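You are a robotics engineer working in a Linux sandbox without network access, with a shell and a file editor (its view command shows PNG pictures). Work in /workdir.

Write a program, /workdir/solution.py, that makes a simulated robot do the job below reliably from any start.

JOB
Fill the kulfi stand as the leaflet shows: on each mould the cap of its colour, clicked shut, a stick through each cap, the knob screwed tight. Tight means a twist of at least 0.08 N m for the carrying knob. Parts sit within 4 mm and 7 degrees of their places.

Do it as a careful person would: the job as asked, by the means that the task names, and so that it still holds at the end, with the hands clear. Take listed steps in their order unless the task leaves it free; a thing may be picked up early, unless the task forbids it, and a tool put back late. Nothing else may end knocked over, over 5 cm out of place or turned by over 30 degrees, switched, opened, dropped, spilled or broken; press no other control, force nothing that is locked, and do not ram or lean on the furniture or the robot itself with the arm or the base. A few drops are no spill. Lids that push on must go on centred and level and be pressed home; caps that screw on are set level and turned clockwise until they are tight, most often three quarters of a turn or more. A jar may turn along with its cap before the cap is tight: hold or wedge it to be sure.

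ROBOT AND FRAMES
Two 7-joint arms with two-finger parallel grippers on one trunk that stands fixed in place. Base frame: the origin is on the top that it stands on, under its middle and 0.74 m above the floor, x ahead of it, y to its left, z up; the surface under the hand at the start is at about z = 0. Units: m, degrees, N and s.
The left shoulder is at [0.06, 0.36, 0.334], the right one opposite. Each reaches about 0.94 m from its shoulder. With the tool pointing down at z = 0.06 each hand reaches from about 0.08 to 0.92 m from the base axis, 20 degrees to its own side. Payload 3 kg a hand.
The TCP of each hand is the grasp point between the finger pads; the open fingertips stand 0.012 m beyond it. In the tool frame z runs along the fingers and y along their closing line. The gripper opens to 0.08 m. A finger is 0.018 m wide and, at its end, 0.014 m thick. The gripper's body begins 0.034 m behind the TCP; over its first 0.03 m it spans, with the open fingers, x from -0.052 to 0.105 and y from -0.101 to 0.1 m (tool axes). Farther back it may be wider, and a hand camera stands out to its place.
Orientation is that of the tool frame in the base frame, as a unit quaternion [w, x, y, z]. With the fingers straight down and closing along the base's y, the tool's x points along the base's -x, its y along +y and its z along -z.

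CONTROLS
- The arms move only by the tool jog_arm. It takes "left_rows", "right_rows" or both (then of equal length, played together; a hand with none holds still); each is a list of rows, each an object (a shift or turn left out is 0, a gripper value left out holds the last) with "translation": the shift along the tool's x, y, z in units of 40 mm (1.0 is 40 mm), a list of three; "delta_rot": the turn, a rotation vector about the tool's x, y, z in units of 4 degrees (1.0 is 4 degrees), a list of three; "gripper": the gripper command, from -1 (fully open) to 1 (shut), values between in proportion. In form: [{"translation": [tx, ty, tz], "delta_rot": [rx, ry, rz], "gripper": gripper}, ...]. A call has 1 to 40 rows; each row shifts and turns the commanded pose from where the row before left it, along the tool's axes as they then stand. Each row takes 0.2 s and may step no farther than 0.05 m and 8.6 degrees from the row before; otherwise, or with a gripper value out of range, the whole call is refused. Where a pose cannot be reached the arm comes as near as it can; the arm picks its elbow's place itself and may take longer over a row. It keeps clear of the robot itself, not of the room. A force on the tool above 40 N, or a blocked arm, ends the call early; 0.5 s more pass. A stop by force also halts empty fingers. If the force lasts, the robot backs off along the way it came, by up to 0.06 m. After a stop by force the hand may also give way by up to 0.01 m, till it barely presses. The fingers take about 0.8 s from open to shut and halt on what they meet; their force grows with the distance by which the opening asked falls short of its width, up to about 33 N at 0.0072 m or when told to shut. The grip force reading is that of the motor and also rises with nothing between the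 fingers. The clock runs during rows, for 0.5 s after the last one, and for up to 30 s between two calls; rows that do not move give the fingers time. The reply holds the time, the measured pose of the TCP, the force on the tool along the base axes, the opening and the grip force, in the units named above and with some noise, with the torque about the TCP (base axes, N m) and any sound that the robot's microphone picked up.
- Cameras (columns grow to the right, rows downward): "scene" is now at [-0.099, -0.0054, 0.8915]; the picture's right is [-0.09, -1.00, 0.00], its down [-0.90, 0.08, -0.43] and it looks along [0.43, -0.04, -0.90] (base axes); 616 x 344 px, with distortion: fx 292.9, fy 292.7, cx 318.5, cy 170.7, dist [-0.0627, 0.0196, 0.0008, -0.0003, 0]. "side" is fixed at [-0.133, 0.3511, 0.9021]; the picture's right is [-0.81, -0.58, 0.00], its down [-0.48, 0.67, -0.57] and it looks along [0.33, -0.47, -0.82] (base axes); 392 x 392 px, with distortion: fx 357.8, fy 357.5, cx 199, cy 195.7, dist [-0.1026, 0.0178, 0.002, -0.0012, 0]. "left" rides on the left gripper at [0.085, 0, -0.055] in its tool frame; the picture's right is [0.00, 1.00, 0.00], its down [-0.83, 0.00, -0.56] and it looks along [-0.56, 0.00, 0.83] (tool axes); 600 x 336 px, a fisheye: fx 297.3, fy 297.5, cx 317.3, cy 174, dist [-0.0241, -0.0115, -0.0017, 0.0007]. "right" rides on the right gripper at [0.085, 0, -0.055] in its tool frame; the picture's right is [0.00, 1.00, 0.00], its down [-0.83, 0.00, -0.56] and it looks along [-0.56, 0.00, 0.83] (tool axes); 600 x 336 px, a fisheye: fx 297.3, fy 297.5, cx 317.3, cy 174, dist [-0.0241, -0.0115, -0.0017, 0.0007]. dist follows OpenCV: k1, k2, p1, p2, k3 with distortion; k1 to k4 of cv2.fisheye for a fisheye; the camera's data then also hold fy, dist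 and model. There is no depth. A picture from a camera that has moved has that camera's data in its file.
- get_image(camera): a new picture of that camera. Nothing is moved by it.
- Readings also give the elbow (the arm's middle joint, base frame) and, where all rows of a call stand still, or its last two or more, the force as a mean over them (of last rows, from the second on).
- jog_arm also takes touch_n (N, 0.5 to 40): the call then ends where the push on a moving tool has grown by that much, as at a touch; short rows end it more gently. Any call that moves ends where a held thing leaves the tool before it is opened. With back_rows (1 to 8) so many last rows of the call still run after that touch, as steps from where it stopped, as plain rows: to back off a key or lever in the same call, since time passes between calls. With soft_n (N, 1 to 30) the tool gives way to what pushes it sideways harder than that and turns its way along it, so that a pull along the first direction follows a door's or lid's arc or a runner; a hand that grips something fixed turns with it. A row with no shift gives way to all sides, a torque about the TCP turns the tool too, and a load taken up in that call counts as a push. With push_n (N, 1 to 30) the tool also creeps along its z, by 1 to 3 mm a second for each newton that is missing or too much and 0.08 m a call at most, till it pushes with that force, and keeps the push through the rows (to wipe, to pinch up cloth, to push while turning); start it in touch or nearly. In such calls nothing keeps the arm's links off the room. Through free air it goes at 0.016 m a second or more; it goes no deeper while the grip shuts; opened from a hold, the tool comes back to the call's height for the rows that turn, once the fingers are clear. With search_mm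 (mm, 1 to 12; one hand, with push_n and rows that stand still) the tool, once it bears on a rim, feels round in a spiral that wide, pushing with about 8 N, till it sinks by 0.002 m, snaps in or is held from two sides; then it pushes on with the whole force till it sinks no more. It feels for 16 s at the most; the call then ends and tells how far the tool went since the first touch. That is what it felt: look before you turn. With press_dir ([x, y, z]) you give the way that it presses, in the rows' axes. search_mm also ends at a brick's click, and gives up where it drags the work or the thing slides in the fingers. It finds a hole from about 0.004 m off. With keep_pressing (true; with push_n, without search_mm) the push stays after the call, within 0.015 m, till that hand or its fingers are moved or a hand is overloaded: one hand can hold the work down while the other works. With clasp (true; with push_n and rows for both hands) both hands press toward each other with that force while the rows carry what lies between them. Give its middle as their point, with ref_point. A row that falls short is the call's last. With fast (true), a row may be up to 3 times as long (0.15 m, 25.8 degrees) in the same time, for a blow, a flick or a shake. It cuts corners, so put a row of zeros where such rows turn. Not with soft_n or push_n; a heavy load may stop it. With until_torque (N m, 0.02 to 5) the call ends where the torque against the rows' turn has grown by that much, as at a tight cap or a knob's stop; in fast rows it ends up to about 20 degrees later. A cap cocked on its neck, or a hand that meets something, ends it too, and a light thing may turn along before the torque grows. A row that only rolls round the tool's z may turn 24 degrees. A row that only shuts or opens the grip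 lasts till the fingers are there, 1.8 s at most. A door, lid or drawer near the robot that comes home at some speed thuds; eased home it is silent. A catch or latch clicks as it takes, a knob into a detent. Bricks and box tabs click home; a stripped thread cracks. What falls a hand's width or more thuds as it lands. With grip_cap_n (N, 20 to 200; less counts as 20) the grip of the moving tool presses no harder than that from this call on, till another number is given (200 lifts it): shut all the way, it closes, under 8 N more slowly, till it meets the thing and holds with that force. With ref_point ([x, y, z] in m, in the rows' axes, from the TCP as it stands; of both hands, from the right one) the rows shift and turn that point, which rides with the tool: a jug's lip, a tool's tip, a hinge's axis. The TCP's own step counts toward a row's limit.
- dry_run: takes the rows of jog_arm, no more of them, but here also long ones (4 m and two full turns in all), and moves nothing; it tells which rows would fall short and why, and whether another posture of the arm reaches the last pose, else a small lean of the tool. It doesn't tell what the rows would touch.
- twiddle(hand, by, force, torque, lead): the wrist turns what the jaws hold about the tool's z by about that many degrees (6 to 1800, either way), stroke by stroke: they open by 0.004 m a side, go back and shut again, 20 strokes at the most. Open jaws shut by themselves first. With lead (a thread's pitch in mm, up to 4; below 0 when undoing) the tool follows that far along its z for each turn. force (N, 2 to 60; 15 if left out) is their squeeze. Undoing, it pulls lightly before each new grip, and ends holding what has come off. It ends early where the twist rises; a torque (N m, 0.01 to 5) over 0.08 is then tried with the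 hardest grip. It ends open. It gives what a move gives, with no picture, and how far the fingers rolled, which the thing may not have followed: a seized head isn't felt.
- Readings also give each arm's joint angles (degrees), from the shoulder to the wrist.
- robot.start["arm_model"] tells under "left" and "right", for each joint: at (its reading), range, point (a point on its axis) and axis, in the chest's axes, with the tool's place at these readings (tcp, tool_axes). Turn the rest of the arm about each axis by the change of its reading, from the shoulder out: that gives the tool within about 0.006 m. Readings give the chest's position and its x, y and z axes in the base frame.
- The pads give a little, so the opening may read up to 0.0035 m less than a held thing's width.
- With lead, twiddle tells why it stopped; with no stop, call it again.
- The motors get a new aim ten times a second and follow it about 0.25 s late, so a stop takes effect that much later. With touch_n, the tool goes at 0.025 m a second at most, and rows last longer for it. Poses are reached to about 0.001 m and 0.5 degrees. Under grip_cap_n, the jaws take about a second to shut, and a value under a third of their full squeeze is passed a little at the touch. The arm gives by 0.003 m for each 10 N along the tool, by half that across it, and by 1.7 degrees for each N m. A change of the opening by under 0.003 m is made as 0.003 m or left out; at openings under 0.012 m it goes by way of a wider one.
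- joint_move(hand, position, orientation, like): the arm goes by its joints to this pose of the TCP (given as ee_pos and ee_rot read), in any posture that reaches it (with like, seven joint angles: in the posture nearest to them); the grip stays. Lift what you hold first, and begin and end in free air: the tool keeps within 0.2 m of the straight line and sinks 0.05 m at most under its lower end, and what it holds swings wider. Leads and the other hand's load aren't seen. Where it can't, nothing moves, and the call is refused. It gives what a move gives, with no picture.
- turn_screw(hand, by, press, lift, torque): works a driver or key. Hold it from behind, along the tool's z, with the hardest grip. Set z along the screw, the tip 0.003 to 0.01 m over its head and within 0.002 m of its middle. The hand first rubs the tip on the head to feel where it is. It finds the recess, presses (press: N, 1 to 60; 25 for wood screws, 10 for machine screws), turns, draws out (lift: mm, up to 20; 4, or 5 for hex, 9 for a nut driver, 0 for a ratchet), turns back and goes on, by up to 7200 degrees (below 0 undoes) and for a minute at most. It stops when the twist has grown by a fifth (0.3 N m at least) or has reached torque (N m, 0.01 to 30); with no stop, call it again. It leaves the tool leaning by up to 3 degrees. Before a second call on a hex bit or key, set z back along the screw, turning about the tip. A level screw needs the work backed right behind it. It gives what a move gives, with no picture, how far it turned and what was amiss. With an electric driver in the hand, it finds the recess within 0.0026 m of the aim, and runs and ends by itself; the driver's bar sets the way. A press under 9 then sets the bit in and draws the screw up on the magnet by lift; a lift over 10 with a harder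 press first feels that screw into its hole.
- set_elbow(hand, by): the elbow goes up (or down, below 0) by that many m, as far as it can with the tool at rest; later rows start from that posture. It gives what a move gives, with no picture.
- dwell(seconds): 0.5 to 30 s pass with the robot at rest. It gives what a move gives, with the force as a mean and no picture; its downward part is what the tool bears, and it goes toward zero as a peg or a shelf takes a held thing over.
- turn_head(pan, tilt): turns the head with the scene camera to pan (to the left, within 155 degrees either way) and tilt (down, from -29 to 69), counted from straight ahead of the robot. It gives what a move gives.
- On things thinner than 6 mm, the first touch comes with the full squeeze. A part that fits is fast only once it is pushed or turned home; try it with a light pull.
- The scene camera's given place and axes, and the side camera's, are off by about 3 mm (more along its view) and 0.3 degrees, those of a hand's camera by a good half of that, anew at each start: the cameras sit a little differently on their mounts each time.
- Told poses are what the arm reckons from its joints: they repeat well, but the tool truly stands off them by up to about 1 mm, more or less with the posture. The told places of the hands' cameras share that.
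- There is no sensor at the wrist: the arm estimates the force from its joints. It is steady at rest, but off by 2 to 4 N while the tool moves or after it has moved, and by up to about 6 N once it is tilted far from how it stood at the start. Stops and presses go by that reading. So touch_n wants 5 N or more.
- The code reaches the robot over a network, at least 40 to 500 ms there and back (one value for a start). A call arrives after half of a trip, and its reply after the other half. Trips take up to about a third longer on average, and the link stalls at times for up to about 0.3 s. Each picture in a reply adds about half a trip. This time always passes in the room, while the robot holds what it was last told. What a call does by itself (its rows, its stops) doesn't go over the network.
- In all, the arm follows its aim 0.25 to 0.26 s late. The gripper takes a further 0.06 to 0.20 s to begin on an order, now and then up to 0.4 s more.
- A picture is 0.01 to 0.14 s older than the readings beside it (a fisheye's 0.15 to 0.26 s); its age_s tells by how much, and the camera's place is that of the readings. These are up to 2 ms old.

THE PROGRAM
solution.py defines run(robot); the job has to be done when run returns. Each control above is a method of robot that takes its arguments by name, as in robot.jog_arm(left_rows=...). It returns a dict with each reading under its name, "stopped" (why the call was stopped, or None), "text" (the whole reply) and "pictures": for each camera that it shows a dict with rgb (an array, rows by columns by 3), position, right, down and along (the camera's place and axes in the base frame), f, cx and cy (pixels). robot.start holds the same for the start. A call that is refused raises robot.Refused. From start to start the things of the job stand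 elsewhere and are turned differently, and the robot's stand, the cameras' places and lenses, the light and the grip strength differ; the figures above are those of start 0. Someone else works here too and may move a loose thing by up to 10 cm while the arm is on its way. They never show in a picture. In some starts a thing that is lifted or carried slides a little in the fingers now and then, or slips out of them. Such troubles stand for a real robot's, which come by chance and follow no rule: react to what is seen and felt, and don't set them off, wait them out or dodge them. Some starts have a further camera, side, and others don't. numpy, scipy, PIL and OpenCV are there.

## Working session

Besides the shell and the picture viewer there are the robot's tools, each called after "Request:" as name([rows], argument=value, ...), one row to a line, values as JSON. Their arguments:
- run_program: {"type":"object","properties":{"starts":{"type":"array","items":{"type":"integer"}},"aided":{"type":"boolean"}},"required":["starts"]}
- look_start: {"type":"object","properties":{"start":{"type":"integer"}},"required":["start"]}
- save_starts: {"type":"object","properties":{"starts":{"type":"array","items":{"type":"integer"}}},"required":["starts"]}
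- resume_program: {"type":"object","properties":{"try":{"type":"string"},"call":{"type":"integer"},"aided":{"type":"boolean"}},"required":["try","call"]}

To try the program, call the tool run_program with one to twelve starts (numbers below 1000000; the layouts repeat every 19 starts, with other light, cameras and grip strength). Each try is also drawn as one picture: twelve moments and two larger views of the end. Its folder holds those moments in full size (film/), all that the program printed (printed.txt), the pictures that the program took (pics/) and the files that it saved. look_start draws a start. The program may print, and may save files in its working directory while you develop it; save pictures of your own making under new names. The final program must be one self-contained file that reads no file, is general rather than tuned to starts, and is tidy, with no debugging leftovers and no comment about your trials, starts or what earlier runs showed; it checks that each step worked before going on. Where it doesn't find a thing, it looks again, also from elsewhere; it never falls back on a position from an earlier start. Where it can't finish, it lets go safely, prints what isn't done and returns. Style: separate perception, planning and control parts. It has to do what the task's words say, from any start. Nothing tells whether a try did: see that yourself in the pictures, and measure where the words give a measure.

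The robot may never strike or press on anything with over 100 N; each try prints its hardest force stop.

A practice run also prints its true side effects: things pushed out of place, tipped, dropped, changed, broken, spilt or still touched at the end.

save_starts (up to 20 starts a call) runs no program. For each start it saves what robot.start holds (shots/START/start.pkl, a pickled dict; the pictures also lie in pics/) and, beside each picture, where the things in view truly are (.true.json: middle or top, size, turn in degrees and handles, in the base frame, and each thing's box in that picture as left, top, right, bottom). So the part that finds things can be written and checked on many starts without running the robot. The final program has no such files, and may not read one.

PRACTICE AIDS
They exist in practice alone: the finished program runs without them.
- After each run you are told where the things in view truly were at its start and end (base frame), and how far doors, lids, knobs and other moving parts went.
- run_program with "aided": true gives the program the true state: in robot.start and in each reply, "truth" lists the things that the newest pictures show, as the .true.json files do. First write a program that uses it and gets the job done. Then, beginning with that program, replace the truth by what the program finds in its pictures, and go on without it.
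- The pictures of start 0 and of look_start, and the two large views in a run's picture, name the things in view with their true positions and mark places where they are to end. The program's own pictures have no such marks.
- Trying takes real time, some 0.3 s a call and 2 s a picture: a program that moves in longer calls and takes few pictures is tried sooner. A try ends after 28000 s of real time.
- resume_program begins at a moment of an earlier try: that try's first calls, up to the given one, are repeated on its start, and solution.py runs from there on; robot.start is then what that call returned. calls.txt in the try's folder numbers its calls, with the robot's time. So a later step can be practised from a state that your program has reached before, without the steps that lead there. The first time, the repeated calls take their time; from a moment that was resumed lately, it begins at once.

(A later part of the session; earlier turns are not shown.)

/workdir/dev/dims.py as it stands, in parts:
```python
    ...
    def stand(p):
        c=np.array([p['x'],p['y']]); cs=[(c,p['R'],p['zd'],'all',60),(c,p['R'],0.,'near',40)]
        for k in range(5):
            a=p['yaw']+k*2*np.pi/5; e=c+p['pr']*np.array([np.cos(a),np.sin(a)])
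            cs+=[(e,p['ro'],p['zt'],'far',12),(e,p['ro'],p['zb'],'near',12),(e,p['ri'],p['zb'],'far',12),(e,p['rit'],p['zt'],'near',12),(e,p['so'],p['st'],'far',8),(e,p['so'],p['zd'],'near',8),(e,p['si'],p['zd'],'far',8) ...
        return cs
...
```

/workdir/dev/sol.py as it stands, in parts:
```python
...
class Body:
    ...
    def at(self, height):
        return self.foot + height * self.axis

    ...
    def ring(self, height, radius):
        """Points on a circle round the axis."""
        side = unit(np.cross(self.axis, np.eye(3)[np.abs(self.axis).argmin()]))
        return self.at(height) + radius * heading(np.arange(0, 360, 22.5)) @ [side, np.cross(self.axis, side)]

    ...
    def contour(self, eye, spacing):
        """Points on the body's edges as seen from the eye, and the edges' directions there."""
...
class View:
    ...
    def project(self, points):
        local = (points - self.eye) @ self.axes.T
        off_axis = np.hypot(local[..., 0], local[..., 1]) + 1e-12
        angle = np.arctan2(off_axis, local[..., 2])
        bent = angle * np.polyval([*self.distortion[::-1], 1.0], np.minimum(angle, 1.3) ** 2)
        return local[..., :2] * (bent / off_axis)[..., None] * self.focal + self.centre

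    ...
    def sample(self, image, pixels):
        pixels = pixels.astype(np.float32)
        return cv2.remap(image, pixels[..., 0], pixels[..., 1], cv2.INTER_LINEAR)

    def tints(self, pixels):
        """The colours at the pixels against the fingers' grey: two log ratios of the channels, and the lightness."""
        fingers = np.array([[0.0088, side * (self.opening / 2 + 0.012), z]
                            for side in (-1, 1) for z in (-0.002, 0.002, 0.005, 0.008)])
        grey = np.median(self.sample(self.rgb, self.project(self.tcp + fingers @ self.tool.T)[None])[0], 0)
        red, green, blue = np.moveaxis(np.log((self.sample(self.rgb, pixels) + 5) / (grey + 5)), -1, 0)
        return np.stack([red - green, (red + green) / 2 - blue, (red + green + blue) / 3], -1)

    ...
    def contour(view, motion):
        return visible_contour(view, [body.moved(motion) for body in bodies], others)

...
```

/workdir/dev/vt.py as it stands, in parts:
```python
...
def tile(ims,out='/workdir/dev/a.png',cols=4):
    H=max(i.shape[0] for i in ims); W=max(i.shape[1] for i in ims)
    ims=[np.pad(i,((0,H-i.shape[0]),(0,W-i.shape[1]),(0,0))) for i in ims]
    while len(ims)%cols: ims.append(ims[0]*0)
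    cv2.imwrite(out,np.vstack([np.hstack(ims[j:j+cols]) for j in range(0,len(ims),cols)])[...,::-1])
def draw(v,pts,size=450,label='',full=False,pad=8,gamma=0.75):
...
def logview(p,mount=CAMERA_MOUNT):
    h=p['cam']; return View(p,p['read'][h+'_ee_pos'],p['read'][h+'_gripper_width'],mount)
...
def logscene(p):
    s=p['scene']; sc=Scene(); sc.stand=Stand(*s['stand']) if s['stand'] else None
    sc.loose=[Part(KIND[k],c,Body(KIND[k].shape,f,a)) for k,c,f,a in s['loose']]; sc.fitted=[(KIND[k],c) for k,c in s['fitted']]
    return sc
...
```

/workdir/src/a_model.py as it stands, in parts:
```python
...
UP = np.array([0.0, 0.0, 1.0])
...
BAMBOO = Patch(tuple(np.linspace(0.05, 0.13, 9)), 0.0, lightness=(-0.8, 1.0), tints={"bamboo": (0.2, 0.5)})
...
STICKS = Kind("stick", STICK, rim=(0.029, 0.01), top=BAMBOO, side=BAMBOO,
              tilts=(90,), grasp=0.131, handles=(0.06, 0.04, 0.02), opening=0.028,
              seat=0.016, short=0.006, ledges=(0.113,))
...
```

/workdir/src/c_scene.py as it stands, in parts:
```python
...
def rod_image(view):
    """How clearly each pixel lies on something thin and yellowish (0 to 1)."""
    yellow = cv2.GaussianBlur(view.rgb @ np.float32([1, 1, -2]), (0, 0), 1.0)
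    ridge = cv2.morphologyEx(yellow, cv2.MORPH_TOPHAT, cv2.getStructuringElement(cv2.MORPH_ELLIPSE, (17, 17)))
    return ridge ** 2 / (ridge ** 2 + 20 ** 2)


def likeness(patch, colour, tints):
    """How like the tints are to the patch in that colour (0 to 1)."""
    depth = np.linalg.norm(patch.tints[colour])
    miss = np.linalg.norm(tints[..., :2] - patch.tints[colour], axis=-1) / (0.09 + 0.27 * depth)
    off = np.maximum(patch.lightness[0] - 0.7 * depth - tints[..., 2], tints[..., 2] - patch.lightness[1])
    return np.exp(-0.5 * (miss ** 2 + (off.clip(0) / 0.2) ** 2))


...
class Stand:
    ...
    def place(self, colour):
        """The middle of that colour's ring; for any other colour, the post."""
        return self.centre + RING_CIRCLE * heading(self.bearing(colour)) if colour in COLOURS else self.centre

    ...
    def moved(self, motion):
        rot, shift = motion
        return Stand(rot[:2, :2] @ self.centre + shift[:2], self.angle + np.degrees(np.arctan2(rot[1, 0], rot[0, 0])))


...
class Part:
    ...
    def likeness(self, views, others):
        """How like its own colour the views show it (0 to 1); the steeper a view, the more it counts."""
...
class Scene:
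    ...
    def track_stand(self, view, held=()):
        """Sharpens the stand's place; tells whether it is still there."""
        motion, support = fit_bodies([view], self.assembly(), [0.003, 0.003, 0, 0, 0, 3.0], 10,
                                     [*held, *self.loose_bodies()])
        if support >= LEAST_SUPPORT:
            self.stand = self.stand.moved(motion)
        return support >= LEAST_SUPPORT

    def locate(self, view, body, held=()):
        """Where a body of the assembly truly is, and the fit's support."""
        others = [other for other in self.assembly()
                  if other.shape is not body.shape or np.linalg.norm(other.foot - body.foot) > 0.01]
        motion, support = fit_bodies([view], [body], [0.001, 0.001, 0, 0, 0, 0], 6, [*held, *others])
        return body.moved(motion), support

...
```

```bash
cd /workdir; cat src/d_planning.py
```

```text
# ======================================================================================
# Planning: tool poses, the arms' kinematics, clearances, and the choice of a way
# ======================================================================================
# A pose is [x, y, z, yaw, pitch]: at yaw 0 and pitch 0 the fingers point down and the hand's camera is on
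# the robot's side; pitch tips the fingers towards the camera's side.

TRAVEL_HEIGHT = 0.31  # of the TCP, where a hand begins and ends a move by the joints
HOVER_HEIGHT = 0.22   # of the TCP, where an empty hand is clear of all things
CARRY_HEIGHT = 0.185  # of a carried part's foot
WELL_OVER = 0.085     # how far over its grasp a hand hovers at the least
CLOSE_OVER = 0.04     # how far over its grasp a hand halts for a close look
STEEPEST = 50.0       # of the hand's pitch when it sets a part down
MEETING = np.array([0.36, 0.0, 0.33])  # where one hand offers a part to the other
LIMIT_MARGIN = 4.0
STRETCHED_ELBOW = 33.0
WIDEST_SWING = 120.0
FARTHEST_BACK = -64.0  # of the shoulder, on a way from one posture to another
BERTH = 0.018
PARKED = np.array([0.0, -25.0, -70.0, 118.0, 0.0, 85.0, -45.0])
NEAREST_LEAFLET = np.array([0.49, 0.0])  # the room is taken to be this tight until the leaflet has been seen
BASE_PLATE = np.array([0.123, 0.14, 0.08])  # how far the hand's corners keep from either arm's foot
HEAD_POLE = (np.array([0.04, 0.0, 0.0]), np.array([-0.1, 0.0, 0.9]), 0.07)


def turns_about(axis, angles):
    cross = np.cross(np.eye(3), axis)
    angles = np.radians(angles)[..., None, None]
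    return np.eye(3) + np.sin(angles) * cross + (1 - np.cos(angles)) * (cross @ cross)


def tool_axes(poses):
    return turns_about(UP, poses[..., 3]) @ np.diag([-1.0, 1.0, -1.0]) @ turns_about([0, 1.0, 0], poses[..., 4])


def pose_of(position, axes):
    return np.r_[position, np.degrees([np.arctan2(-axes[0, 1], axes[1, 1]), np.arctan2(axes[2, 0], -axes[2, 2])])]


def wrap(angle):
    return (angle + 180.0) % 360.0 - 180.0


def at_height(poses, height):
    raised = np.array(poses, float)
    raised[..., 2] = height
    return raised


def lifted(poses, by):
    return at_height(poses, np.asarray(poses)[..., 2] + by)


def backed_off(poses):
    return poses - np.concatenate([0.07 * tool_axes(poses)[..., 2], 0 * poses[..., 3:]], -1)


def way_up(poses, sidestep, height):
    """The corners of the way from a grasp up to the height: straight, or with a step aside close over the grasp."""
    height = np.maximum(height, poses[..., 2] + WELL_OVER)
    if not sidestep.any():
        return [at_height(poses, height)]
    aside = lifted(poses, CLOSE_OVER) + np.r_[sidestep, 0, 0, 0]
    return [lifted(poses, CLOSE_OVER), aside, at_height(aside, height)]


def distance_to_segment(points, start, end):
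    span = end - start
    share = np.clip(((points - start) * span).sum(-1) / (span ** 2).sum(-1), 0, 1)
    return np.linalg.norm(points - start - share[..., None] * span, axis=-1)


def hand_underside(opening):
    """Points on the lower faces of fingers, gripper body and camera, in the tool's axes."""
    def patch(x0, x1, y0, y1, z0, z1):
        x, y = np.meshgrid(np.linspace(x0, x1, 2 + int((x1 - x0) / 0.009)),
                           np.linspace(y0, y1, 2 + int((y1 - y0) / 0.009)))
        return np.stack([x, y, z0 + (z1 - z0) * (y - y0) / (y1 - y0)], -1).reshape(-1, 3)

    pad = opening / 2
    finger = np.vstack([patch(-0.009, 0.009, pad, pad + 0.014, 0.012, 0.012),
                        patch(-0.01, 0.01, pad + 0.014, pad + 0.034, -0.002, -0.022)])
    return np.vstack([finger, finger * [1, -1, 1], patch(-0.031, 0.031, -0.101, 0.101, -0.034, -0.034),
                      patch(-0.052, -0.036, -0.03, 0.03, -0.034, -0.034),
                      patch(0.04, 0.105, -0.035, 0.035, -0.034, -0.034)])


class Space:
    """What stands in the arms' way: the room, and the things of the job as upright columns (x, y, radius, top)."""

    def __init__(self, bodies=(), trays=(), leaflet=None):
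        self.trays = trays
        self.columns = [column for body in bodies for column in body.columns()]
        self.origin, self.doubt = (NEAREST_LEAFLET, 0.14) if leaflet is None else (leaflet, 0.04)

    def room_gap(self, points):
        """How far points are from the table, the leaning leaflet, and the wall with its rack and its door frame."""
        x, y, z = np.moveaxis(points - [*self.origin, 0.0], -1, 0)
        leaflet = np.maximum((0.55 * z - x) * 0.87, z - 0.27)
        rack = np.maximum.reduce([-0.15 - x, 0.615 - self.doubt - y, 0.28 - z])
        door_frame = np.maximum(0.05 - x, 0.69 - self.doubt + y)
        return np.minimum.reduce([z, leaflet, 0.17 - x, rack, door_frame])

    def column_gap(self, points):
        gap = np.full(points.shape[:-1], 1.0)
        lowest = points[..., 2].min(initial=1.0)
        for x, y, radius, top in self.columns:
            if top > lowest - 0.12:
                beside = np.hypot(points[..., 0] - x, points[..., 1] - y) - radius
                gap = np.minimum(gap, np.maximum(beside, points[..., 2] - top))
        return gap

    def hand_gap(self, poses, opening):
        """How much room the hand has at each pose, and on its way straight down to it."""
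        underside = hand_underside(opening)
        points = poses[:, None, :3] + underside @ tool_axes(poses).transpose(0, 2, 1)
        floor = points[..., 2] - floor_at(points, self.trays) + np.where(underside[:, 2] > -0.03, 0.014, 0.004)
        rims = [np.maximum(np.abs(tray.beyond_rim(points)) - 0.004, points[..., 2] - TRAY_RIM) for tray in self.trays]
        return np.minimum.reduce([self.column_gap(points), self.room_gap(points + 0.01 * UP), floor, *rims]).min(1)


class Arm:
    """One arm's kinematics, for many postures (joint angles) at once."""

    HAND_CORNERS = np.array([[x, y, z] for z in (-0.04, -0.09) for x, y in
                             ((0.0, -0.085), (0.0, 0.085), (-0.035, 0.0), (0.088, 0.0))] + [[0.0, 0.0, 0.0]])
    NATURAL = np.array([[-100, 100], [-45, 50], [-100, 100], [70, 165], [-150, 150], [-10, 110], [-45, -45]])

    def __init__(self, model, chest):
        self.reference = np.array(model["at"], float)
        self.limits = np.array(model["range"], float)
        self.limits[[0, 2]] = self.limits[[0, 2]].clip(-WIDEST_SWING, WIDEST_SWING)
        self.limits[3, 0] = STRETCHED_ELBOW
        self.pivots = np.array(model["point"]) + chest
        self.axes = unit(np.array(model["axis"], float))
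        self.tcp = np.array(model["tcp"]) + chest
        self.tool = np.array(model["tool_axes"], float).T
        self.base = self.pivots[0]
        self.corners = self.HAND_CORNERS
        self.neighbours = [HEAD_POLE]

    def among(self, capsules, load=None):
        """The same arm beside these capsules of the other one, and with a load (a body in the tool's axes)."""
        arm = copy(self)
        arm.neighbours = [HEAD_POLE, *capsules]
        if load:
            arm.corners = np.insert(self.corners, -1, [load.foot, load.at(load.shape.height)], 0)
        return arm

    def frames(self, postures):
        """The joints' pivots and axes, the TCP and the tool's axes."""
        rot, shift = np.tile(np.eye(3), (len(postures), 1, 1)), np.zeros((len(postures), 3))
        pivots, axes = [], []
        for pivot, axis, angle in zip(self.pivots, self.axes, (postures - self.reference).T):
            pivots.append(rot @ pivot + shift)
            axes.append(rot @ axis)
            rot = rot @ turns_about(axis, angle)
            shift = pivots[-1] - rot @ pivot
        return np.stack(pivots, 1), np.stack(axes, 1), rot @ self.tcp + shift, rot @ self.tool

    def reach(self, postures, poses, steps, any_yaw=False):
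        """Moves to the poses by least joint motion, as the robot does; gives the postures and what they miss by."""
        wanted = tool_axes(poses)
        for step in range(steps + 1):
            pivots, axes, tcp, tool = self.frames(postures)
            turn = np.cross(tool, wanted, axis=1)
            error = np.hstack([poses[:, :3] - tcp, turn[..., 2] if any_yaw else turn.sum(2) / 2])
            if step == steps:
                upside_down = (tool[..., 2] * wanted[..., 2]).sum(1) < 0
                return postures, np.abs(error).max(1) + upside_down
            jacobian = np.concatenate([np.cross(axes, tcp[:, None] - pivots), axes], 2)
            gram = jacobian.transpose(0, 2, 1) @ jacobian + 2e-5 * np.eye(6)
            change = np.degrees(jacobian @ np.linalg.solve(gram, error[..., None]))[..., 0]
            postures = postures + change / np.maximum(np.abs(change).max(1, keepdims=True) / 20, 1)

    def way(self, start, end, count):
        """Poses from start to end (left out: the start), bent round the arm's base."""
        def polar(poses):
            flat = poses[..., :2] - self.base[:2]
            return np.concatenate([np.linalg.norm(flat, axis=-1)[..., None],
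                                   np.arctan2(flat[..., 1:], flat[..., :1]), poses[..., 2:]], -1)

        share = np.linspace(0, 1, count + 1)[1:].reshape(-1, *[1] * np.ndim(start))
        way = polar(start) + share * (polar(end) - polar(start))
        way[..., :2] = self.base[:2] + way[..., :1] * np.stack([np.cos(way[..., 1]), np.sin(way[..., 1])], -1)
        return way

    def at_ease(self, poses):
        """The poses, pushed a little away from either arm's base where near it, and drawn in where far out."""
        eased = np.array(poses, float)
        for base, far in ((self.base[:2], 0.66), (self.base[:2] * [1, -1], np.inf)):
            radius = np.linalg.norm(poses[..., :2] - base, axis=-1, keepdims=True)
            eased[..., :2] += unit(poses[..., :2] - base) * np.clip(np.clip(radius, 0.34, far) - radius, -0.1, 0.07)
        return eased

    def spheres(self, postures):
        """Spheres that fill the hand, and those that fill the forearm; and the upper arm's capsules."""
        pivots, axes, tcp, tool = self.frames(postures)
        shoulder, elbow, wrist = (pivots[:, [i]] for i in (0, 3, 5))
        hand = tcp[:, None] + self.corners @ tool.transpose(0, 2, 1)
        links = np.concatenate([elbow, (elbow + wrist) / 2, (elbow + 3 * wrist) / 4, wrist, wrist + 0.06 * axes[:, [5]],
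                                wrist - 0.06 * axes[:, [5]], (tcp - 0.18 * tool[..., 2])[:, None]], 1)
        across = 0.065 * axes[:, [1]]
        capsules = [(shoulder * [1, 1, 0], shoulder, 0.075), (shoulder - across, shoulder + across, 0.065),
                    (shoulder, elbow, 0.07)]
        return hand, links, capsules

    def capsules(self, posture):
        """The whole arm in one posture as capsules (start, end, radius) with a berth round them; the last is the hand."""
        hand, links, capsules = self.spheres(posture[None])
        capsules += [(links[0, 0], links[0, 3], 0.08), (links[0, 3], hand[0, -1], 0.11)]
        return [(start, end, radius + BERTH) for start, end, radius in capsules]

    def clearance(self, postures, space):
        """How far hand and forearm stay from the rest of the robot and the room, and the forearm from the things."""
        hand, links, own = self.spheres(postures)
        gaps = [np.minimum(space.room_gap(links), space.column_gap(links)) - 0.062, space.room_gap(hand[:, 4:8]) - 0.02,
                (np.abs(np.abs(hand) - np.abs(self.base) * [1, 1, 0]) - BASE_PLATE).max(2)]
        for start, end, radius in own + self.neighbours:
            gaps.append(distance_to_segment(hand, start, end) - radius - 0.022)
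        for start, end, radius in own[:2] + self.neighbours:
            gaps.append(distance_to_segment(links, start, end) - radius - 0.058)
        return np.concatenate(gaps, 1).min(1)

    def strain(self, postures, space):
        """A cost that grows near the joints' limits and where clearance is short; infinite beyond."""
        gap = self.clearance(postures, space)
        slack = np.minimum(postures - self.limits[:, 0], self.limits[:, 1] - postures).min(1) - LIMIT_MARGIN
        return np.where((gap > 0) & (slack > 0), np.exp(-gap.clip(0) / 0.015) + np.exp(-slack.clip(0) / 5), np.inf)

    def follow(self, postures, corners, space):
        """Plays ways from corner to corner (each an array of poses); gives the last postures and the worst strains."""
        postures, worst = postures.copy(), np.zeros(len(postures))
        for start, end in zip(corners, corners[1:]):
            span = np.abs(end - start).max(0, initial=0) / [0.04, 0.04, 0.04, 15.0, 15.0]
            for poses in self.way(start, end, int(span.max()) + 2):
                live = np.isfinite(worst)
                postures[live], miss = self.reach(postures[live], poses[live], 3)
                strain = np.maximum(worst[live], self.strain(postures[live], space))
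                worst[live] = np.where(miss < 0.002, strain, np.inf)
        return postures, worst

    def postures_at(self, poses):
        """A spread of postures for each of the poses, which share their position; and which pose each is for."""
        seeds = np.random.default_rng(1).uniform(*self.NATURAL.T, (240, 7))
        seeds[:120, [2, 4]] *= 0.3
        tipped = np.repeat(poses[:1], len(seeds), 0)
        tipped[:, 3:] = poses[np.arange(len(seeds)) % len(poses), 3:]
        seeds, miss = self.reach(seeds, tipped, 25, any_yaw=True)
        seeds = seeds[(miss < 0.05) & (seeds[:, 3] > 25)]
        seeds = seeds[np.argsort(np.abs(seeds[:, [2, 4]]).sum(1))]
        seeds = seeds[np.sort(np.unique(np.round(seeds[:, [0, 2, 4]] / 22), axis=0, return_index=True)[1])][:60]
        index = np.tile(np.arange(len(poses)), len(seeds))
        postures = np.repeat(seeds, len(poses), 0)
        _, axes, _, tool = self.frames(postures)
        wanted = tool_axes(poses[index])[..., 1]
        roll = np.arctan2((np.cross(tool[..., 1], wanted) * axes[:, 6]).sum(1), (tool[..., 1] * wanted).sum(1))
        middle = self.limits[6].mean()
        postures[:, 6] = middle + wrap(postures[:, 6] + np.degrees(roll) - middle)
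        postures, miss = self.reach(postures, poses[index], 8)
        return postures[miss < 0.001], index[miss < 0.001]


def awkwardness(postures):
    """A small cost for an elbow or a wrist that is swung aside."""
    return (postures[:, 2] / 100) ** 2 + (postures[:, 4] / 200) ** 2


@dataclass
class Plan:
    """How one hand gets to a pose: the posture to travel to, and what that and all that follows costs."""
    hand: str
    pose: np.ndarray
    sidestep: np.ndarray
    posture: np.ndarray
    cost: float
    height: float = 0.0  # at which it takes the part


def plan_carries(arm, postures, starts, ends, costs, space):
    """For each start, the best of the end poses to go over to and sink to.

    Gives those poses, with the yaw unwrapped the way the hand is to turn, and the ways' costs.
    """
    each = 2 * len(ends)
    postures, starts = np.repeat(postures, each, 0), np.repeat(starts, each, 0)
    goals = np.tile(np.repeat(ends, 2, 0), (len(starts) // each, 1))
    turn = wrap(goals[:, 3] - starts[:, 3])
    turn[1::2] -= 360 * np.sign(turn[1::2] + 1e-9)
    goals[:, 3] = starts[:, 3] + turn
    over = at_height(goals, starts[:, 2])
    total = np.tile(np.repeat(costs, 2), len(starts) // each) + np.abs(turn) / 500
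    live = np.abs(turn) < 290
    total[~live] = np.inf
    postures, across = arm.follow(postures[live], [starts[live], over[live]], space)
    postures, down = arm.follow(postures, [over[live], goals[live]], space)
    total[live] += across + down + awkwardness(postures)
    best = total.reshape(-1, each).argmin(1) + np.arange(0, len(total), each)
    return goals[best], total[best]


def plan_approach(hand, arm, poses, costs, sidestep, space, onward):
    """The best plan for coming down to one of the poses; None if there is none.

    onward(postures, poses), if given, tells the cost of what is to follow from there.
    """
    postures, index = arm.postures_at(poses)
    cost = costs[index] + awkwardness(postures) + arm.strain(postures, space)
    keep = np.argsort(cost)[:min(700, np.isfinite(cost).sum())]
    postures, poses, cost = postures[keep], poses[index[keep]], cost[keep]
    corners = [poses, *way_up(poses, sidestep, HOVER_HEIGHT)]
    corners.append(arm.at_ease(at_height(corners[-1], corners[-1][:, 2].clip(TRAVEL_HEIGHT))))
    entries, strain = arm.follow(postures, corners, space)
    cost = cost + strain
    keep = np.argsort(cost)[:min(300, np.isfinite(cost).sum())]
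    if onward and len(keep):
        cost[keep] += onward(postures[keep], poses[keep])
    for i in sorted(keep, key=cost.__getitem__)[:5]:
        if cost[i] < np.inf and plan_travel(arm, PARKED, entries[i], space):
            return Plan(hand, poses[i], sidestep, entries[i], cost[i])
    return None


def plan_travel(arm, start, goal, space, variant=0):
    """Postures, a short hop apart, that take an arm from start to goal high above the work; None if there are none.

    Each variant gives another way.
    """
    def plain(posture):
        """Two untwisted postures that face the same way: one upright, one drawn in."""
        swing = np.clip(posture[0] + 0.8 * posture[2], -80, 60)
        return [np.r_[max(swing, 0), shoulder, min(swing, 0), elbow, 0, 85, posture[6]]
                for shoulder, elbow in ((-15, 120), (FARTHEST_BACK, 150))]

    def room(postures):
        hand, links, _ = arm.spheres(postures)
        wrist_out = np.linalg.norm((links[:, 3] - arm.base)[:, :2], axis=1)
        return np.minimum.reduce([hand[..., 2].min(1) - 0.215, space.room_gap(hand).min(1) - 0.03,
                                  wrist_out - 0.075, arm.clearance(postures, space)])

    def free(firsts, lasts):
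        """Which straight ways have room; next to an end that is short of room they may be so too."""
        way = np.linspace(firsts, lasts, 25)
        away = np.abs(way[..., None, :6] - ends[:, :6]).max(-1)
        least = (room(ends) - 0.002 + 0.001 * (away - 10).clip(0)).min(-1).clip(None, 0)
        return (room(way.reshape(-1, 7)).reshape(least.shape) > least).all(0)

    def length(firsts, lasts):
        return np.linalg.norm((lasts - firsts) * [1, 1, 1, 1, 0.5, 0.5, 0.2], axis=-1)

    ends, random = np.array([start, goal]), np.random.default_rng(variant)
    if not variant and free(ends[:1], ends[1:])[0]:
        return short_hops(arm, ends)
    stops = random.dirichlet([0.3, 0.3, 0.15, 0.4, 0.15, 0.4], 900) @ np.array([*ends, *plain(start), *plain(goal)])
    stops = np.clip(stops + random.normal(0, 1, (900, 7)) * random.uniform(5, 22, (900, 1)),
                    arm.limits[:, 0] + 8, arm.limits[:, 1] - 8)
    stops[:, 1] = stops[:, 1].clip(FARTHEST_BACK)
    stops = stops[room(stops) > 0]
    firsts, lasts = (np.flatnonzero(free(end, stops)) for end in ends)
    if not len(firsts) or not len(lasts):
        return None
    pairs = np.vstack([np.tile(np.intersect1d(firsts, lasts), (2, 1)).T,
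                       np.c_[random.choice(firsts, 4000), random.choice(lasts, 4000)]])
    first, last = stops[pairs.T]
    cost = length(start, first) + length(first, last) + length(last, goal) + 40 * (pairs[:, 0] != pairs[:, 1])
    for batch in np.array_split(np.argsort(cost), 10):
        found = pairs[batch[free(first[batch], last[batch])]]
        if len(found):
            return short_hops(arm, [start, *stops[list(dict.fromkeys(found[0]))], goal])
    return None


def short_hops(arm, route):
    """Divides a route of postures so that on each hop the tool keeps near a straight line."""
    hops = []
    for first, last in zip(route, route[1:]):
        tcp = arm.frames(np.linspace(first, last, 25))[2]
        bow = distance_to_segment(tcp, tcp[0], tcp[-1] + 1e-6).max()
        sag = min(tcp[0, 2], tcp[-1, 2]) - tcp[:, 2].min()
        hops += list(np.linspace(first, last, int(np.sqrt(max(bow / 0.12, sag / 0.03))) + 2)[1:])
    return hops


def pose_for(grip, foot, yaw):
    """The pose at which a part (grip: where it is in the tool's axes) stands upright with its foot at that point."""
    pose = np.array([0.0, 0.0, 0.0, yaw, np.degrees(np.arctan2(grip.axis[0], -grip.axis[2]))])
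    pose[:3] = foot - tool_axes(pose) @ grip.foot
    return pose


def grasp_poses(body, height, yaws, pitch, trays):
    """Poses that take a part at that height along it, if the fingertips can go so low; a tipped hand stays higher."""
    cos, sin = heading(abs(pitch))
    x, y, z = point = body.at(height)
    tips = max(z - FINGERTIP, floor_at(point, trays) + 0.1 * body.shape.radius)
    return np.array([[x, y, tips + FINGERTIP * cos + FINGER_WIDTH / 2 * sin, yaw, pitch] for yaw in yaws])


def in_tool(body, pose):
    """A body in the axes of the tool at the pose, once the jaws have shut on it and drawn it to their middle."""
    axes, plane = tool_axes(pose), np.array([1.0, 0.0, 1.0])
    axis, height = unit(body.axis @ axes * plane), (pose[:3] - body.foot) @ body.axis
    return Body(body.shape, (body.at(height) - pose[:3]) @ axes * plane - height * axis, axis)


@dataclass
class Aim:
    """Where a part's foot is to go, the hand's yaws that may put it there, and a cost for each."""
    foot: np.ndarray
    yaws: np.ndarray
    costs: np.ndarray

    def poses(self, kind, grip, space):
        """The poses that have the held part there with room for the hand to let go, and their costs."""
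        poses = np.array([pose_for(grip, self.foot, wrap(yaw)) for yaw in self.yaws])
        roomy = (space.hand_gap(poses, kind.opening) > 0.002) & (np.abs(poses[:, 4]) < STEEPEST)
        return poses[roomy], self.costs[roomy]


def aim_at_rest(foot):
    return Aim(foot, np.arange(0.0, 360.0, 36.0), np.zeros(10))


def aim_at_home(kind, colour, scene):
    """At a ring the hand keeps its camera outside, where the post is not in its way."""
    foot = scene.home(kind, colour).foot
    if kind is KNOBS:
        return aim_at_rest(foot)
    aside = np.array([0.0, -12.0, 12.0] + [-45.0, 45.0] * (kind is STICKS))
    return Aim(foot, scene.stand.bearing(colour) + 180 + aside, np.sqrt(np.abs(aside) / 130))


def carry_height(kind):
    """Where the TCP is when a held part clears all that stands on the table."""
    return CARRY_HEIGHT + kind.grasp


def waiting_height(kind):
    """Where a held part's foot waits over its place; a stick's end waits where it shows against the plain cap."""
    return kind.ledges[0] + (0.028 if kind is STICKS else 0.014)


def sidesteps_for(arm, body, space):
    """No step aside; and for a part near an arm's base, where it is cramped, also a step away from that."""
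    base = min(arm.base[:2], arm.base[:2] * [1, -1], key=lambda base: np.linalg.norm(body.foot[:2] - base))
    step = 0.07 * unit(body.foot[:2] - base)
    swept = np.vstack([body.ring(0.0, body.shape.radius) + np.r_[share * step, CLOSE_OVER] for share in (0.5, 1)])
    if np.linalg.norm(body.foot[:2] - base) < 0.32 and space.column_gap(swept).min() > 0.005:
        return [np.zeros(2), step]
    return [np.zeros(2)]


def grasps_for(kind, body, to_offer):
    """The ways to take a part, as (height, yaws, pitch); one that is to be offered keeps its top free."""
    if FALLEN < body.tilt < UPSIDE_DOWN:
        fans = [body.bearing + turn + np.array([-5.0, 0.0, 5.0]) for turn in ([0] if to_offer else [0, 180])]
    else:
        fans = [np.arange(-185.0, 175.0, 5.0)]
    if to_offer:
        handles = kind.handles if abs(body.tilt - max(kind.tilts)) < 25 else ()
        return [(height, fans[0], pitch) for height in handles for pitch in (0.0, -14.0)]
    return [(kind.grasp, yaws, pitch) for yaws in fans for pitch in (0.0, -14.0, 14.0, -26.0, 26.0, -38.0, 38.0)]


def roomiest(kind, poses, sidestep, space):
    """Of every three grasp poses the roomiest, if the hand can come down to it; and how much room it has there."""
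    passed = [poses] + [lifted(poses, CLOSE_OVER) + np.r_[share * sidestep, 0, 0, 0]
                        for share in (0.3, 0.6, 1) if sidestep.any()]
    gaps = np.min([space.hand_gap(each, kind.opening) for each in passed], 0)
    best = (gaps.reshape(-1, 3) + [0, 0.001, 0]).argmax(1) + np.arange(0, len(poses), 3)
    best = best[gaps[best] >= 0.004]
    return poses[best], gaps[best]


def carrying_costs(arm, kind, sidestep, ends, costs, space):
    """A function that tells for grasps (postures and poses) what it costs to take the part on to one of the ends."""
    def onward(postures, starts):
        corners = [starts, *way_up(starts, sidestep, carry_height(kind))]
        postures, lift = arm.follow(postures, corners, space)
        return lift + plan_carries(arm, postures, corners[-1], ends, costs, space)[1]

    return onward


def plan_pick(arms, space, kind, body, aim, bias):
    """The best plan for taking a part so that it can be brought to the aim, or with no aim offered; None if none.

    bias(hand, pitch) gives a cost to begin with.
    """
    options = [(bias(hand, pitch) + abs(pitch) / 10 + 0.7 * sidestep.any(), hand, sidestep, height, yaws, pitch)
               for hand in arms for height, yaws, pitch in grasps_for(kind, body, aim is None)
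               for sidestep in sidesteps_for(arms[hand], body, space)]
    best = None
    for extra, hand, sidestep, height, yaws, pitch in sorted(options, key=lambda option: option[0]):
        if best and best.cost < extra + 1.2:
            break
        poses, gaps = roomiest(kind, grasp_poses(body, height, yaws, pitch, space.trays), sidestep, space)
        if not len(poses):
            continue
        onward = None
        if aim:
            ends, costs = aim.poses(kind, in_tool(body, poses[0]), space)
            if not len(ends):
                continue
            onward = carrying_costs(arms[hand], kind, sidestep, ends, costs, space)
        plan = plan_approach(hand, arms[hand], poses, extra + 2 * np.exp(-gaps / 0.008), sidestep, space, onward)
        if plan and (best is None or plan.cost < best.cost):
            best = replace(plan, height=height)
    return best


def plan_handover(arms, hand, kind, grip, aim, space):
    """A posture in which a hand offers its part upright, and a plan for the other to take it; None if there is none.

    The taker's fingers lie across the giver's, but on a mould, where they would meet its palm, alongside them.
    """
    giver, taker, still = arms[hand], arms[OTHER[hand]], np.zeros(2)
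    pitch = pose_for(grip, MEETING, 0.0)[4]
    place = MEETING + 0.12 * UP * (abs(pitch) > 135)
    offers = np.array([[*place, -np.sign(giver.base[1]) * turn, pitch] for turn in np.arange(30.0, 151.0, 20.0)])
    postures, index = giver.postures_at(offers)
    costs = giver.follow(postures, [offers[index], backed_off(offers[index])], space)[1] + awkwardness(postures)
    options = []
    for i in np.argsort(costs)[:min(12, np.isfinite(costs).sum())]:
        offer = offers[index[i]]
        body = grip.moved((tool_axes(offer), offer[:3]))
        poses = grasp_poses(body, kind.grasp, offer[3] + np.array([180] if kind is MOULDS else [90, 270]), 0.0, [])
        onward = carrying_costs(taker, kind, still, *aim.poses(kind, in_tool(body, poses[0]), space), space)
        plan = plan_approach(OTHER[hand], taker.among(giver.capsules(postures[i])[:-1]), poses, np.zeros(2), still,
                             space, lambda *grasps: onward(*grasps).clip(None, 5.0))
        if plan and plan_travel(giver, PARKED, postures[i], space):
            options.append((costs[i] + plan.cost, postures[i], replace(plan, height=kind.grasp)))
    return min(options, key=lambda option: option[0])[1:] if options else None


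def lookout(plan, point):
    """The highest pose on a plan's way down from which the hand's camera has the point well inside its picture."""
    top = way_up(plan.pose, plan.sidestep, HOVER_HEIGHT)[-1]
    for height in np.linspace(top[2], plan.pose[2] + CLOSE_OVER, 8):
        pose = at_height(top, height)
        right, down, along = CAMERA_AXES @ ((point - pose[:3]) @ tool_axes(pose) - CAMERA_MOUNT)
        if abs(down) < 0.42 * along and abs(right) < 0.9 * along:
            break
    return pose


def plan_view(arm, place, space):
    """A posture with the hand at the place and its camera looking about straight down; None if there is none."""
    poses = np.array([[*place, yaw, 29.0] for yaw in (0.0, -20.0, 20.0)])
    postures, index = arm.postures_at(poses)
    cost = arm.strain(postures, space) + awkwardness(postures) + (index > 0) if len(index) else [np.inf]
    return postures[np.argmin(cost)] if np.isfinite(cost).any() else None
```

```bash
cd /workdir; cat dev/vt.py; cat dev/pic.py; cat dev/seg.sh; cat dev/sum.py; cat dev/e13.py; cat dev/ed.py
```

```text
import sys,pickle,glob,json,time
import numpy as np
np.set_printoptions(precision=4,suppress=True,linewidth=200)
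src=''.join(open(f).read() for f in sorted(glob.glob('/workdir/src/[a-z]_*.py')))
open('/workdir/dev/sol.py','w').write(src)
sys.path.insert(0,'/workdir/dev')
from sol import *
import sol
def tile(ims,out='/workdir/dev/a.png',cols=4):
    H=max(i.shape[0] for i in ims); W=max(i.shape[1] for i in ims)
    ims=[np.pad(i,((0,H-i.shape[0]),(0,W-i.shape[1]),(0,0))) for i in ims]
    while len(ims)%cols: ims.append(ims[0]*0)
    cv2.imwrite(out,np.vstack([np.hstack(ims[j:j+cols]) for j in range(0,len(ims),cols)])[...,::-1])
def draw(v,pts,size=450,label='',full=False,pad=8,gamma=0.75):
    if not isinstance(pts,list): pts=[pts]
    uv=[v.project(p) for p in pts if len(p)]; H,W=v.rgb.shape[:2]
    if full or not uv: lo,hi=np.array([0,0]),np.array([W,H])
    else:
        a=np.vstack(uv); lo=np.clip(a.min(0)-pad,0,[W-8,H-8]).astype(int); hi=np.clip(a.max(0)+pad,lo+8,[W,H]).astype(int)
    z=size/max(hi-lo); im=(255*(v.rgb[lo[1]:hi[1],lo[0]:hi[0]]/255)**gamma).astype(np.uint8); im=cv2.resize(im,None,fx=z,fy=z,interpolation=cv2.INTER_CUBIC)
    for u,c in zip(uv,[(255,0,0),(0,255,255),(255,0,255),(0,255,0),(255,128,0)]*20):
        for q in (u-lo+0.5)*z-0.5: cv2.circle(im,(int(round(q[0])),int(round(q[1]))),1,c,-1)
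    im=np.ascontiguousarray(im[::-1,::-1]); cv2.putText(im,label,(3,14),0,0.45,(255,255,0),1); return im
def logview(p,mount=CAMERA_MOUNT):
    h=p['cam']; return View(p,p['read'][h+'_ee_pos'],p['read'][h+'_gripper_width'],mount)
def startview(S,h,mount=CAMERA_MOUNT): return View(S['pictures'][h],S[h+'_ee_pos'],0.08,mount)
KIND={k.name:k for k in (MOULDS,CAPS,KNOBS,STICKS)}
def logscene(p):
    s=p['scene']; sc=Scene(); sc.stand=Stand(*s['stand']) if s['stand'] else None
    sc.loose=[Part(KIND[k],c,Body(KIND[k].shape,f,a)) for k,c,f,a in s['loose']]; sc.fitted=[(KIND[k],c) for k,c in s['fitted']]
    return sc
def logheld(p,v):
    h=p['scene']['held']
    return [] if not h else [Body(KIND[h[0]].shape,h[2],h[3]).moved((v.tool,v.tcp))]
def plot(curves,label='',lo=-1,hi=1,size=(400,200),marks=()):
    im=np.full((size[1],size[0],3),255,np.uint8); Y=lambda y:(hi-np.clip(y,lo,hi))/(hi-lo)*(size[1]-1)
    cv2.line(im,(0,int(Y(0))),(size[0],int(Y(0))),(200,200,200)); cv2.rectangle(im,(0,0),(size[0]-1,size[1]-1),(150,150,150))
    for c,col in zip(curves,[(255,0,0),(200,170,0),(0,0,0),(0,0,255),(0,160,0)]):
        cv2.polylines(im,[np.c_[np.linspace(0,size[0]-1,len(c)),Y(c)].astype(np.int32)],False,col)
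    for m in marks: x=int(m/len(curves[0])*size[0]); cv2.line(im,(x,0),(x,size[1]),(0,200,0))
    cv2.putText(im,label,(3,12),0,0.4,(0,0,160),1); return im
from vt import *
# usage: pic.py run:index ... ; draws the scene as believed
ims=[]
K={'mould':MOULD,'cap':CAP,'knob':KNOB,'stick':STICK}
for a in sys.argv[1:]:
    run,i=a.split(':'); L=pickle.load(open(f'runs/{run}/log.pkl','rb')); p=L[int(i)]; v=logview(p,p['mount']); sc=p['scene']; pts=[]
    for k,c,f,ax in sc['loose']: pts.append(Body(K[k],f,ax).contour(v.eye,0.006)[0])
    pts=[np.vstack(pts)] if pts else []
    if sc['stand']: pts.append(np.vstack([b.contour(v.eye,0.008)[0] for b in Stand(*sc['stand']).bodies()]))
    ims.append(draw(v,pts,780,a+' '+p['tag'],full=True))
tile(ims,cols=2)
#!/bin/bash
# usage: seg.sh run firstcall lastcall [width]
awk -v a=$2 -v b=$3 '$1 ~ /^[0-9]+$/ {n=$1} n>=a && n<=b' /workdir/runs/$1/trace.txt | grep -v "picture.*survey\|fit track_held" | sed 's/stopped in row [0-9]* ([a-z]* hand): the force on the tool changed.*/TOUCH/; s/jog t_rows=/j/; s/  */ /g; s/stops so far[^]]*//' | cut -c1-${4:-200}
import sys,glob,re,os,pickle,numpy as np
for d in sorted([d for a in sys.argv[1:] for d in glob.glob(f'/workdir/runs/{a}*')],key=lambda d:(d.split('/')[-1][:3],int(d.split('start')[-1]))):
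    if not os.path.exists(d+'/trace.txt'): continue
    tag='';ev=[];t=0;conf={};srch=[];L=open(d+'/trace.txt').read().split('\n')
    for i,l in enumerate(L):
        m=re.match(r'(\d+) t([\d.]+)',l)
        if m: t=float(m[2]); n=m[1]
        if l.startswith('== '): tag=l[3:]
        if l.startswith('!! '): ev.append(f'{tag}@{n}: '+l[3:90])
        if 'SLID' in l: ev.append(f'{tag}@{n}: '+re.sub(' +',' ',l.strip()[5:].split('foot')[0]))
        if 'thud' in l: ev.append(f'{tag}@{n}: thud')
        if 'rch_mm' in l: srch.append(tag)
        if 'fit locate' in l and any('check_home<take' in x for x in L[i-8:i] if 'picture' in x) and not any('line_up' in x for x in L[i-5:i]): conf.setdefault(tag.split('-')[1],[]).append(float(l.split('support ')[1][:4]))
    print(d.split('/')[-1],f't{t:.0f}',L[-2][:30] if L[-2].startswith('real') else 'RUNNING '+tag,'conf',{k:min(v) for k,v in conf.items()},'search',' '.join(x[0:2]+'-'+x.split('-')[1] for x in srch))
    for e in ev: print('     ',e)
    if os.path.exists(d+'/printed.txt'):
        for l in open(d+'/printed.txt'):
            if l.startswith(('Not done','Stopped','Trace')) or 'Error' in l: print('   >>',l.strip()[:150])

_do=Job.do
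def drop(job,rng,kind,colour,low):
    TAG[0]='drop-'+colour+'-'+kind.name; T_('== '+TAG[0]); job.step=None
    try:
        cands=[q for q in job.scene.candidates(kind,colour) if q.standing]
        if not cands: return
        part=cands[rng.integers(len(cands))]
        plan=job.plan_for(part,aim_at_home(kind,colour,job.scene))
        if not plan: return
        job.grasp(part,plan); h=job.hand; p=h.pose
        if low:
            h.go(lifted(p,0.045)); p=h.pose; p[4]+=rng.uniform(25,40); p[3]+=rng.uniform(-20,20)
            if kind is KNOBS: p[2]-=0.03
        else:
            h.leave(carry_height(kind)); p=h.pose; p[:2]+=rng.uniform(0.1,0.5)*(job.scene.stand.place(colour)-p[:2])
        try: h.go(p)
        except Trouble: pass
        T_(f'DROP {TAG[0]} from {h.pose.round(3)}')
        h.release(); h.way_out=[]; h.rise(0.3)
    except Trouble as t:
        with suppress(Trouble): job.let_go()
def do(job):
    global KINDS
    job.get_ready(); job.survey()
    rng=np.random.default_rng(int(abs(job.scene.stand.centre[1])*1e4+job.hands['left'].mount[0]*1e7))
    cs=list(rng.permutation(COLOURS))
    for i,(kind,low) in enumerate(DROPS): drop(job,rng,kind,'black' if kind is KNOBS else cs[i%5],low)
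    TAG[0]='fallen'; job.survey()
    if ONLY:
        for kind in ONLY:
            for colour in 3*[c for k,c in STEPS if k is kind and job.scene.lacks(k,c)][:1 if kind is STICKS else 5]:
                if kind is STICKS: job.scene.loose.sort(key=lambda q:not q.fallen)
                if (kind,colour) in job.faults: job.attempt(kind,colour)
        job.faults={}
    else:
        job.get_ready=lambda:0; sv=job.survey; job.survey=lambda:setattr(job,'survey',sv); _do(job)
Job.do=do
def edit(p,*pairs):
    s=open(p).read()
    for a,b in pairs:
        assert s.count(a)==1,(p,s.count(a),a[:70])
        s=s.replace(a,b)
    open(p,'w').write(s)
def between(p,a,b,new):
    s=open(p).read(); i=s.index(a); j=s.index(b,i) if b else len(s)
    open(p,'w').write(s[:i]+new+s[j:])
```

```bash
cd /workdir; export OMP_NUM_THREADS=1 OPENBLAS_NUM_THREADS=1; cat > dev/t60.py <<'E'
from vt import *
import os
rows=[]
for d in sorted(glob.glob('runs/02[89]*')+glob.glob('runs/03*')):
    if not os.path.exists(d+'/log.pkl'): continue
    L=pickle.load(open(d+'/log.pkl','rb'))
    for i,p in enumerate(L):
        if 'check_home' not in p['tag'] and 'confirm' not in p['tag']: continue
        if 'scene' not in p or 'fitted' not in p['scene']: continue
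        rows.append((d.split('/')[1],i,p['tag']))
import collections
print(collections.Counter((r[0][:3],r[2].split('-')[1]) for r in rows))
L=pickle.load(open('runs/029_start45/log.pkl','rb'))
print([p['tag'] for p in L[-12:]], L[-1].keys(), L[-1].get('scene',{}).keys())
print(L[-1]['read']['truth'][:30])
E
python3 dev/t60.py
```

```text
Counter({('033', 'stick check_home<finds_at_home'): 24, ('033', 'mould check_home<take_step'): 20, ('033', 'stick check_home<take_step'): 18, ('033', 'cap check_home<take_step'): 16, ('033', 'cap check_home<finds_at_home'): 14, ('033', 'knob check_home<take_step'): 4, ('033', 'mould check_home<finds_at_home'): 3, ('033', 'knob check_home<finds_at_home'): 2})
['pink-stick look_at_held<look_at_held', 'pink-stick take_step<take_step', 'white-stick sight<pick', 'white-stick sight<pick', 'white-stick look_at_held<look_at_held', 'white-stick look_at_held<look_at_held', 'white-stick take_step<take_step', 'purple-stick sight<pick', 'purple-stick sight<pick', 'purple-stick look_at_held<look_at_held', 'purple-stick look_at_held<look_at_held', 'purple-stick take_step<take_step'] dict_keys(['position', 'right', 'down', 'along', 'f', 'cx', 'cy', 'fy', 'dist', 'model', 'age_s', 'rgb', 'cam', 'mount', 'tag', 'read', 'scene']) dict_keys(['stand', 'loose', 'fitted', 'held'])
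[{'name': 'kulfi stand', 'centre': [0.341, 0.105, 0.074], 'size': [0.184, 0.184, 0.147], 'yaw': -25.0, 'tilt': 0, 'foot_top_z': [0.0, 0.147]}, {'name': 'mango mould', 'centre': [0.277, 0.113, 0.056], 'size': [0.042, 0.042, 0.088], 'yaw': -154.0, 'tilt': 0, 'foot_top_z': [0.012, 0.1]}, {'name': 'bamboo stick', 'centre': [0.277, 0.114, 0.086], 'size': [0.006, 0.006, 0.14], 'yaw': -52.0, 'tilt': 0, 'foot_top_z': [0.016, 0.156]}, {'name': 'pista mould', 'centre': [0.314, 0.047, 0.056], 'size': [0.042, 0.042, 0.088], 'yaw': -101.0, 'tilt': 0, 'foot_top_z': [0.012, 0.1]}, {'name': 'bamboo stick', 'centre': [0.388, 0.062, 0.086], 'size': [0.006, 0.006, 0.14], 'yaw': -88.0, 'tilt': 0, 'foot_top_z': [0.016, 0.156]}, {'name': 'rose mould', 'centre': [0.388, 0.062, 0.056], 'size': [0.042, 0.042, 0.088], 'yaw': -118.0, 'tilt': 0, 'foot_top_z': [0.012, 0.1]}, {'name': 'bamboo stick', 'centre': [0.398, 0.137, 0.086], 'size': [0.006, 0.006, 0.14], 'yaw': -108.0, 'tilt': 0, 'foot_top_z': [0.016, 0.156]}, {'name': 'malai mould', 'centre': [0.397, 0.136, 0.056], 'size': [0.042, 0.042, 0.088], 'yaw': -51.0, 'tilt': 0, 'foot_top_z': [0.012, 0.1]}, {'name': 'bamboo stick', 'centre': [0.328, 0.167, 0.086], 'size': [0.006, 0.006, 0.14], 'yaw': -94.0, 'tilt': 0, 'foot_top_z': [0.016, 0.156]}, {'name': 'jamun mould', 'centre': [0.328, 0.168, 0.056], 'size': [0.042, 0.042, 0.088], 'yaw': -63.0, 'tilt': 0, 'foot_top_z': [0.012, 0.1]}, {'name': 'bamboo stick', 'centre': [0.314, 0.046, 0.086], 'size': [0.006, 0.006, 0.14], 'yaw': 8.0, 'tilt': 0, 'foot_top_z': [0.016, 0.156]}, {'name': 'yellow mould cap', 'centre': [0.277, 0.113, 0.102], 'size': [0.05, 0.05, 0.023], 'yaw': -143.0, 'tilt': 0, 'foot_top_z': [0.09, 0.113]}, {'name': 'green mould cap', 'centre': [0.314, 0.047, 0.102], 'size': [0.05, 0.05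, 0.023], 'yaw': 130.0, 'tilt': 0, 'foot_top_z': [0.09, 0.113]}, {'name': 'pink mould cap', 'centre': [0.388, 0.062, 0.102], 'size': [0.05, 0.05, 0.023], 'yaw': -69.0, 'tilt': 0, 'foot_top_z': [0.09, 0.113]}, {'name': 'white mould cap', 'centre': [0.397, 0.136, 0.102], 'size': [0.05, 0.05, 0.023], 'yaw': -117.0, 'tilt': 0, 'foot_top_z': [0.09, 0.113]}, {'name': 'purple mould cap', 'centre': [0.328, 0.168, 0.102], 'size': [0.05, 0.05, 0.023], 'yaw': -21.0, 'tilt': 0, 'foot_top_z': [0.09, 0.113]}]
```

```bash
cd /workdir; export OMP_NUM_THREADS=1 OPENBLAS_NUM_THREADS=1; cat > dev/t60.py <<'E'
from vt import *
import os
# dataset of home checks: (run, index, picture)
out=[]
for d in sorted(glob.glob('runs/02[6-9]*')+glob.glob('runs/03*')):
    if not os.path.exists(d+'/log.pkl'): continue
    L=pickle.load(open(d+'/log.pkl','rb'))
    for i,p in enumerate(L):
        if 'check_home' not in p['tag'] and 'take_step<take_step' not in p['tag']: continue
        if 'scene' not in p or 'fitted' not in p['scene'] or 'truth' not in p['read']: continue
        out.append((d.split('/')[1],i,p))
pickle.dump(out,open('dev/homes.pkl','wb'))
import collections
print(collections.Counter((r[0][:3],r[2]['tag'].split('-')[1]) for r in out))
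E
python3 dev/t60.py; ls -la dev/homes.pkl
```

```text
Counter({('029', 'mould take_step<take_step'): 58, ('029', 'cap take_step<take_step'): 56, ('029', 'stick take_step<take_step'): 56, ('033', 'stick check_home<finds_at_home'): 24, ('033', 'mould check_home<take_step'): 20, ('033', 'stick check_home<take_step'): 18, ('033', 'cap check_home<take_step'): 16, ('033', 'cap check_home<finds_at_home'): 14, ('029', 'knob take_step<take_step'): 11, ('028', 'mould take_step<take_step'): 5, ('028', 'cap take_step<take_step'): 5, ('028', 'stick take_step<take_step'): 5, ('033', 'knob check_home<take_step'): 4, ('033', 'mould check_home<finds_at_home'): 3, ('032', 'mould take_step<take_step'): 2, ('033', 'knob check_home<finds_at_home'): 2, ('028', 'knob take_step<take_step'): 1})
-rw-r--r-- 1 agent agent 183015828 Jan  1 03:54 dev/homes.pkl
```

```bash
cd /workdir; export OMP_NUM_THREADS=1 OPENBLAS_NUM_THREADS=1; cat > dev/t61.py <<'E'
from vt import *
D=pickle.load(open('dev/homes.pkl','rb'))
def there(p,place,name,z):
    return any(name in t['name'] and np.linalg.norm(np.array(t['centre'][:2])-place)<0.008 and abs(t['centre'][2]-z)<0.008 for t in p['read']['truth'])
res=[];ims=[]
for run,i,p in D:
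    colour,kind=p['tag'].split()[0].split('-')
    if kind not in('cap','stick'): continue
    sc=logscene(p); v=logview(p,p['mount'])
    if kind=='cap' and 'finds' in p['tag']: continue
    sc.fitted=[s for s in sc.fitted if s!=(STICKS,colour)]
    sc.track_stand(v)
    pos=there(p,sc.stand.place(colour),'stick',0.086)
    home=sc.home(STICKS,colour)
    body,s=sc.locate(v,home)
    smax=max(sc.locate(v,home.moved((np.eye(3),l*UP)))[1] for l in (0,0.002,0.004,0.006))
    pts=body.at(np.linspace(0.105,0.139,12)[:,None]); 
    px=v.project(pts)
    t=v.tints(px[None])[0]
    lk=likeness(BAMBOO,'bamboo',t)
    top=np.median(v.tints(v.project(body.ring(0.14,0.001))[None])[0],0)
    rod=v.sample(rod_image(v),px[None])[0]
    res.append((pos,s,smax,np.median(lk),lk.min(),likeness(BAMBOO,'bamboo',top),rod.mean(),*top,*np.median(t,0),run,i,colour))
    if not pos and smax>0.25 and len(ims)<8 or pos and s<0.33 and len(ims)<12: ims.append(draw(v,[body.contour(v.eye,0.004)[0][-60:]],300,f'{run}:{i} {pos} {s:.2f}',pad=30))
R=np.array([r[:13] for r in res],float)
for pos in (1,0):
    X=R[R[:,0]==pos]; print(pos,len(X)); print(np.percentile(X[:,1:],[0,5,50,95,100],axis=0).round(2))
pickle.dump(res,open('dev/res61.pkl','wb'))
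tile(ims)
E
python3 dev/t61.py
```

```text
1 76
[[ 0.34  0.36  0.9   0.54  0.2   0.28  0.07  0.1  -0.5   0.13  0.4  -0.6 ]
 [ 0.37  0.39  0.93  0.67  0.51  0.29  0.13  0.24 -0.35  0.14  0.43 -0.56]
 [ 0.47  0.48  0.97  0.91  0.94  0.82  0.18  0.42 -0.    0.2   0.51 -0.37]
 [ 0.61  0.61  0.99  0.98  0.99  0.96  0.22  0.51  0.3   0.26  0.57 -0.21]
 [ 0.71  0.71  1.    0.99  1.    0.96  0.24  0.54  0.34  0.3   0.59 -0.06]]
0 104
[[ 0.08  0.12  0.    0.    0.01  0.   -0.02 -0.03 -0.68 -0.51 -0.43 -0.39]
 [ 0.09  0.15  0.    0.    0.06  0.01 -0.01 -0.02 -0.46 -0.42 -0.4  -0.32]
 [ 0.17  0.21  0.06  0.01  0.09  0.04  0.02  0.02 -0.23  0.22  0.02 -0.05]
 [ 0.25  0.3   0.18  0.09  0.13  0.2   0.05  0.06  0.14  0.57  0.85  0.58]
 [ 0.31  0.36  0.4   0.13  0.14  0.33  0.26  1.23  0.52  0.6   1.01  0.79]]
```

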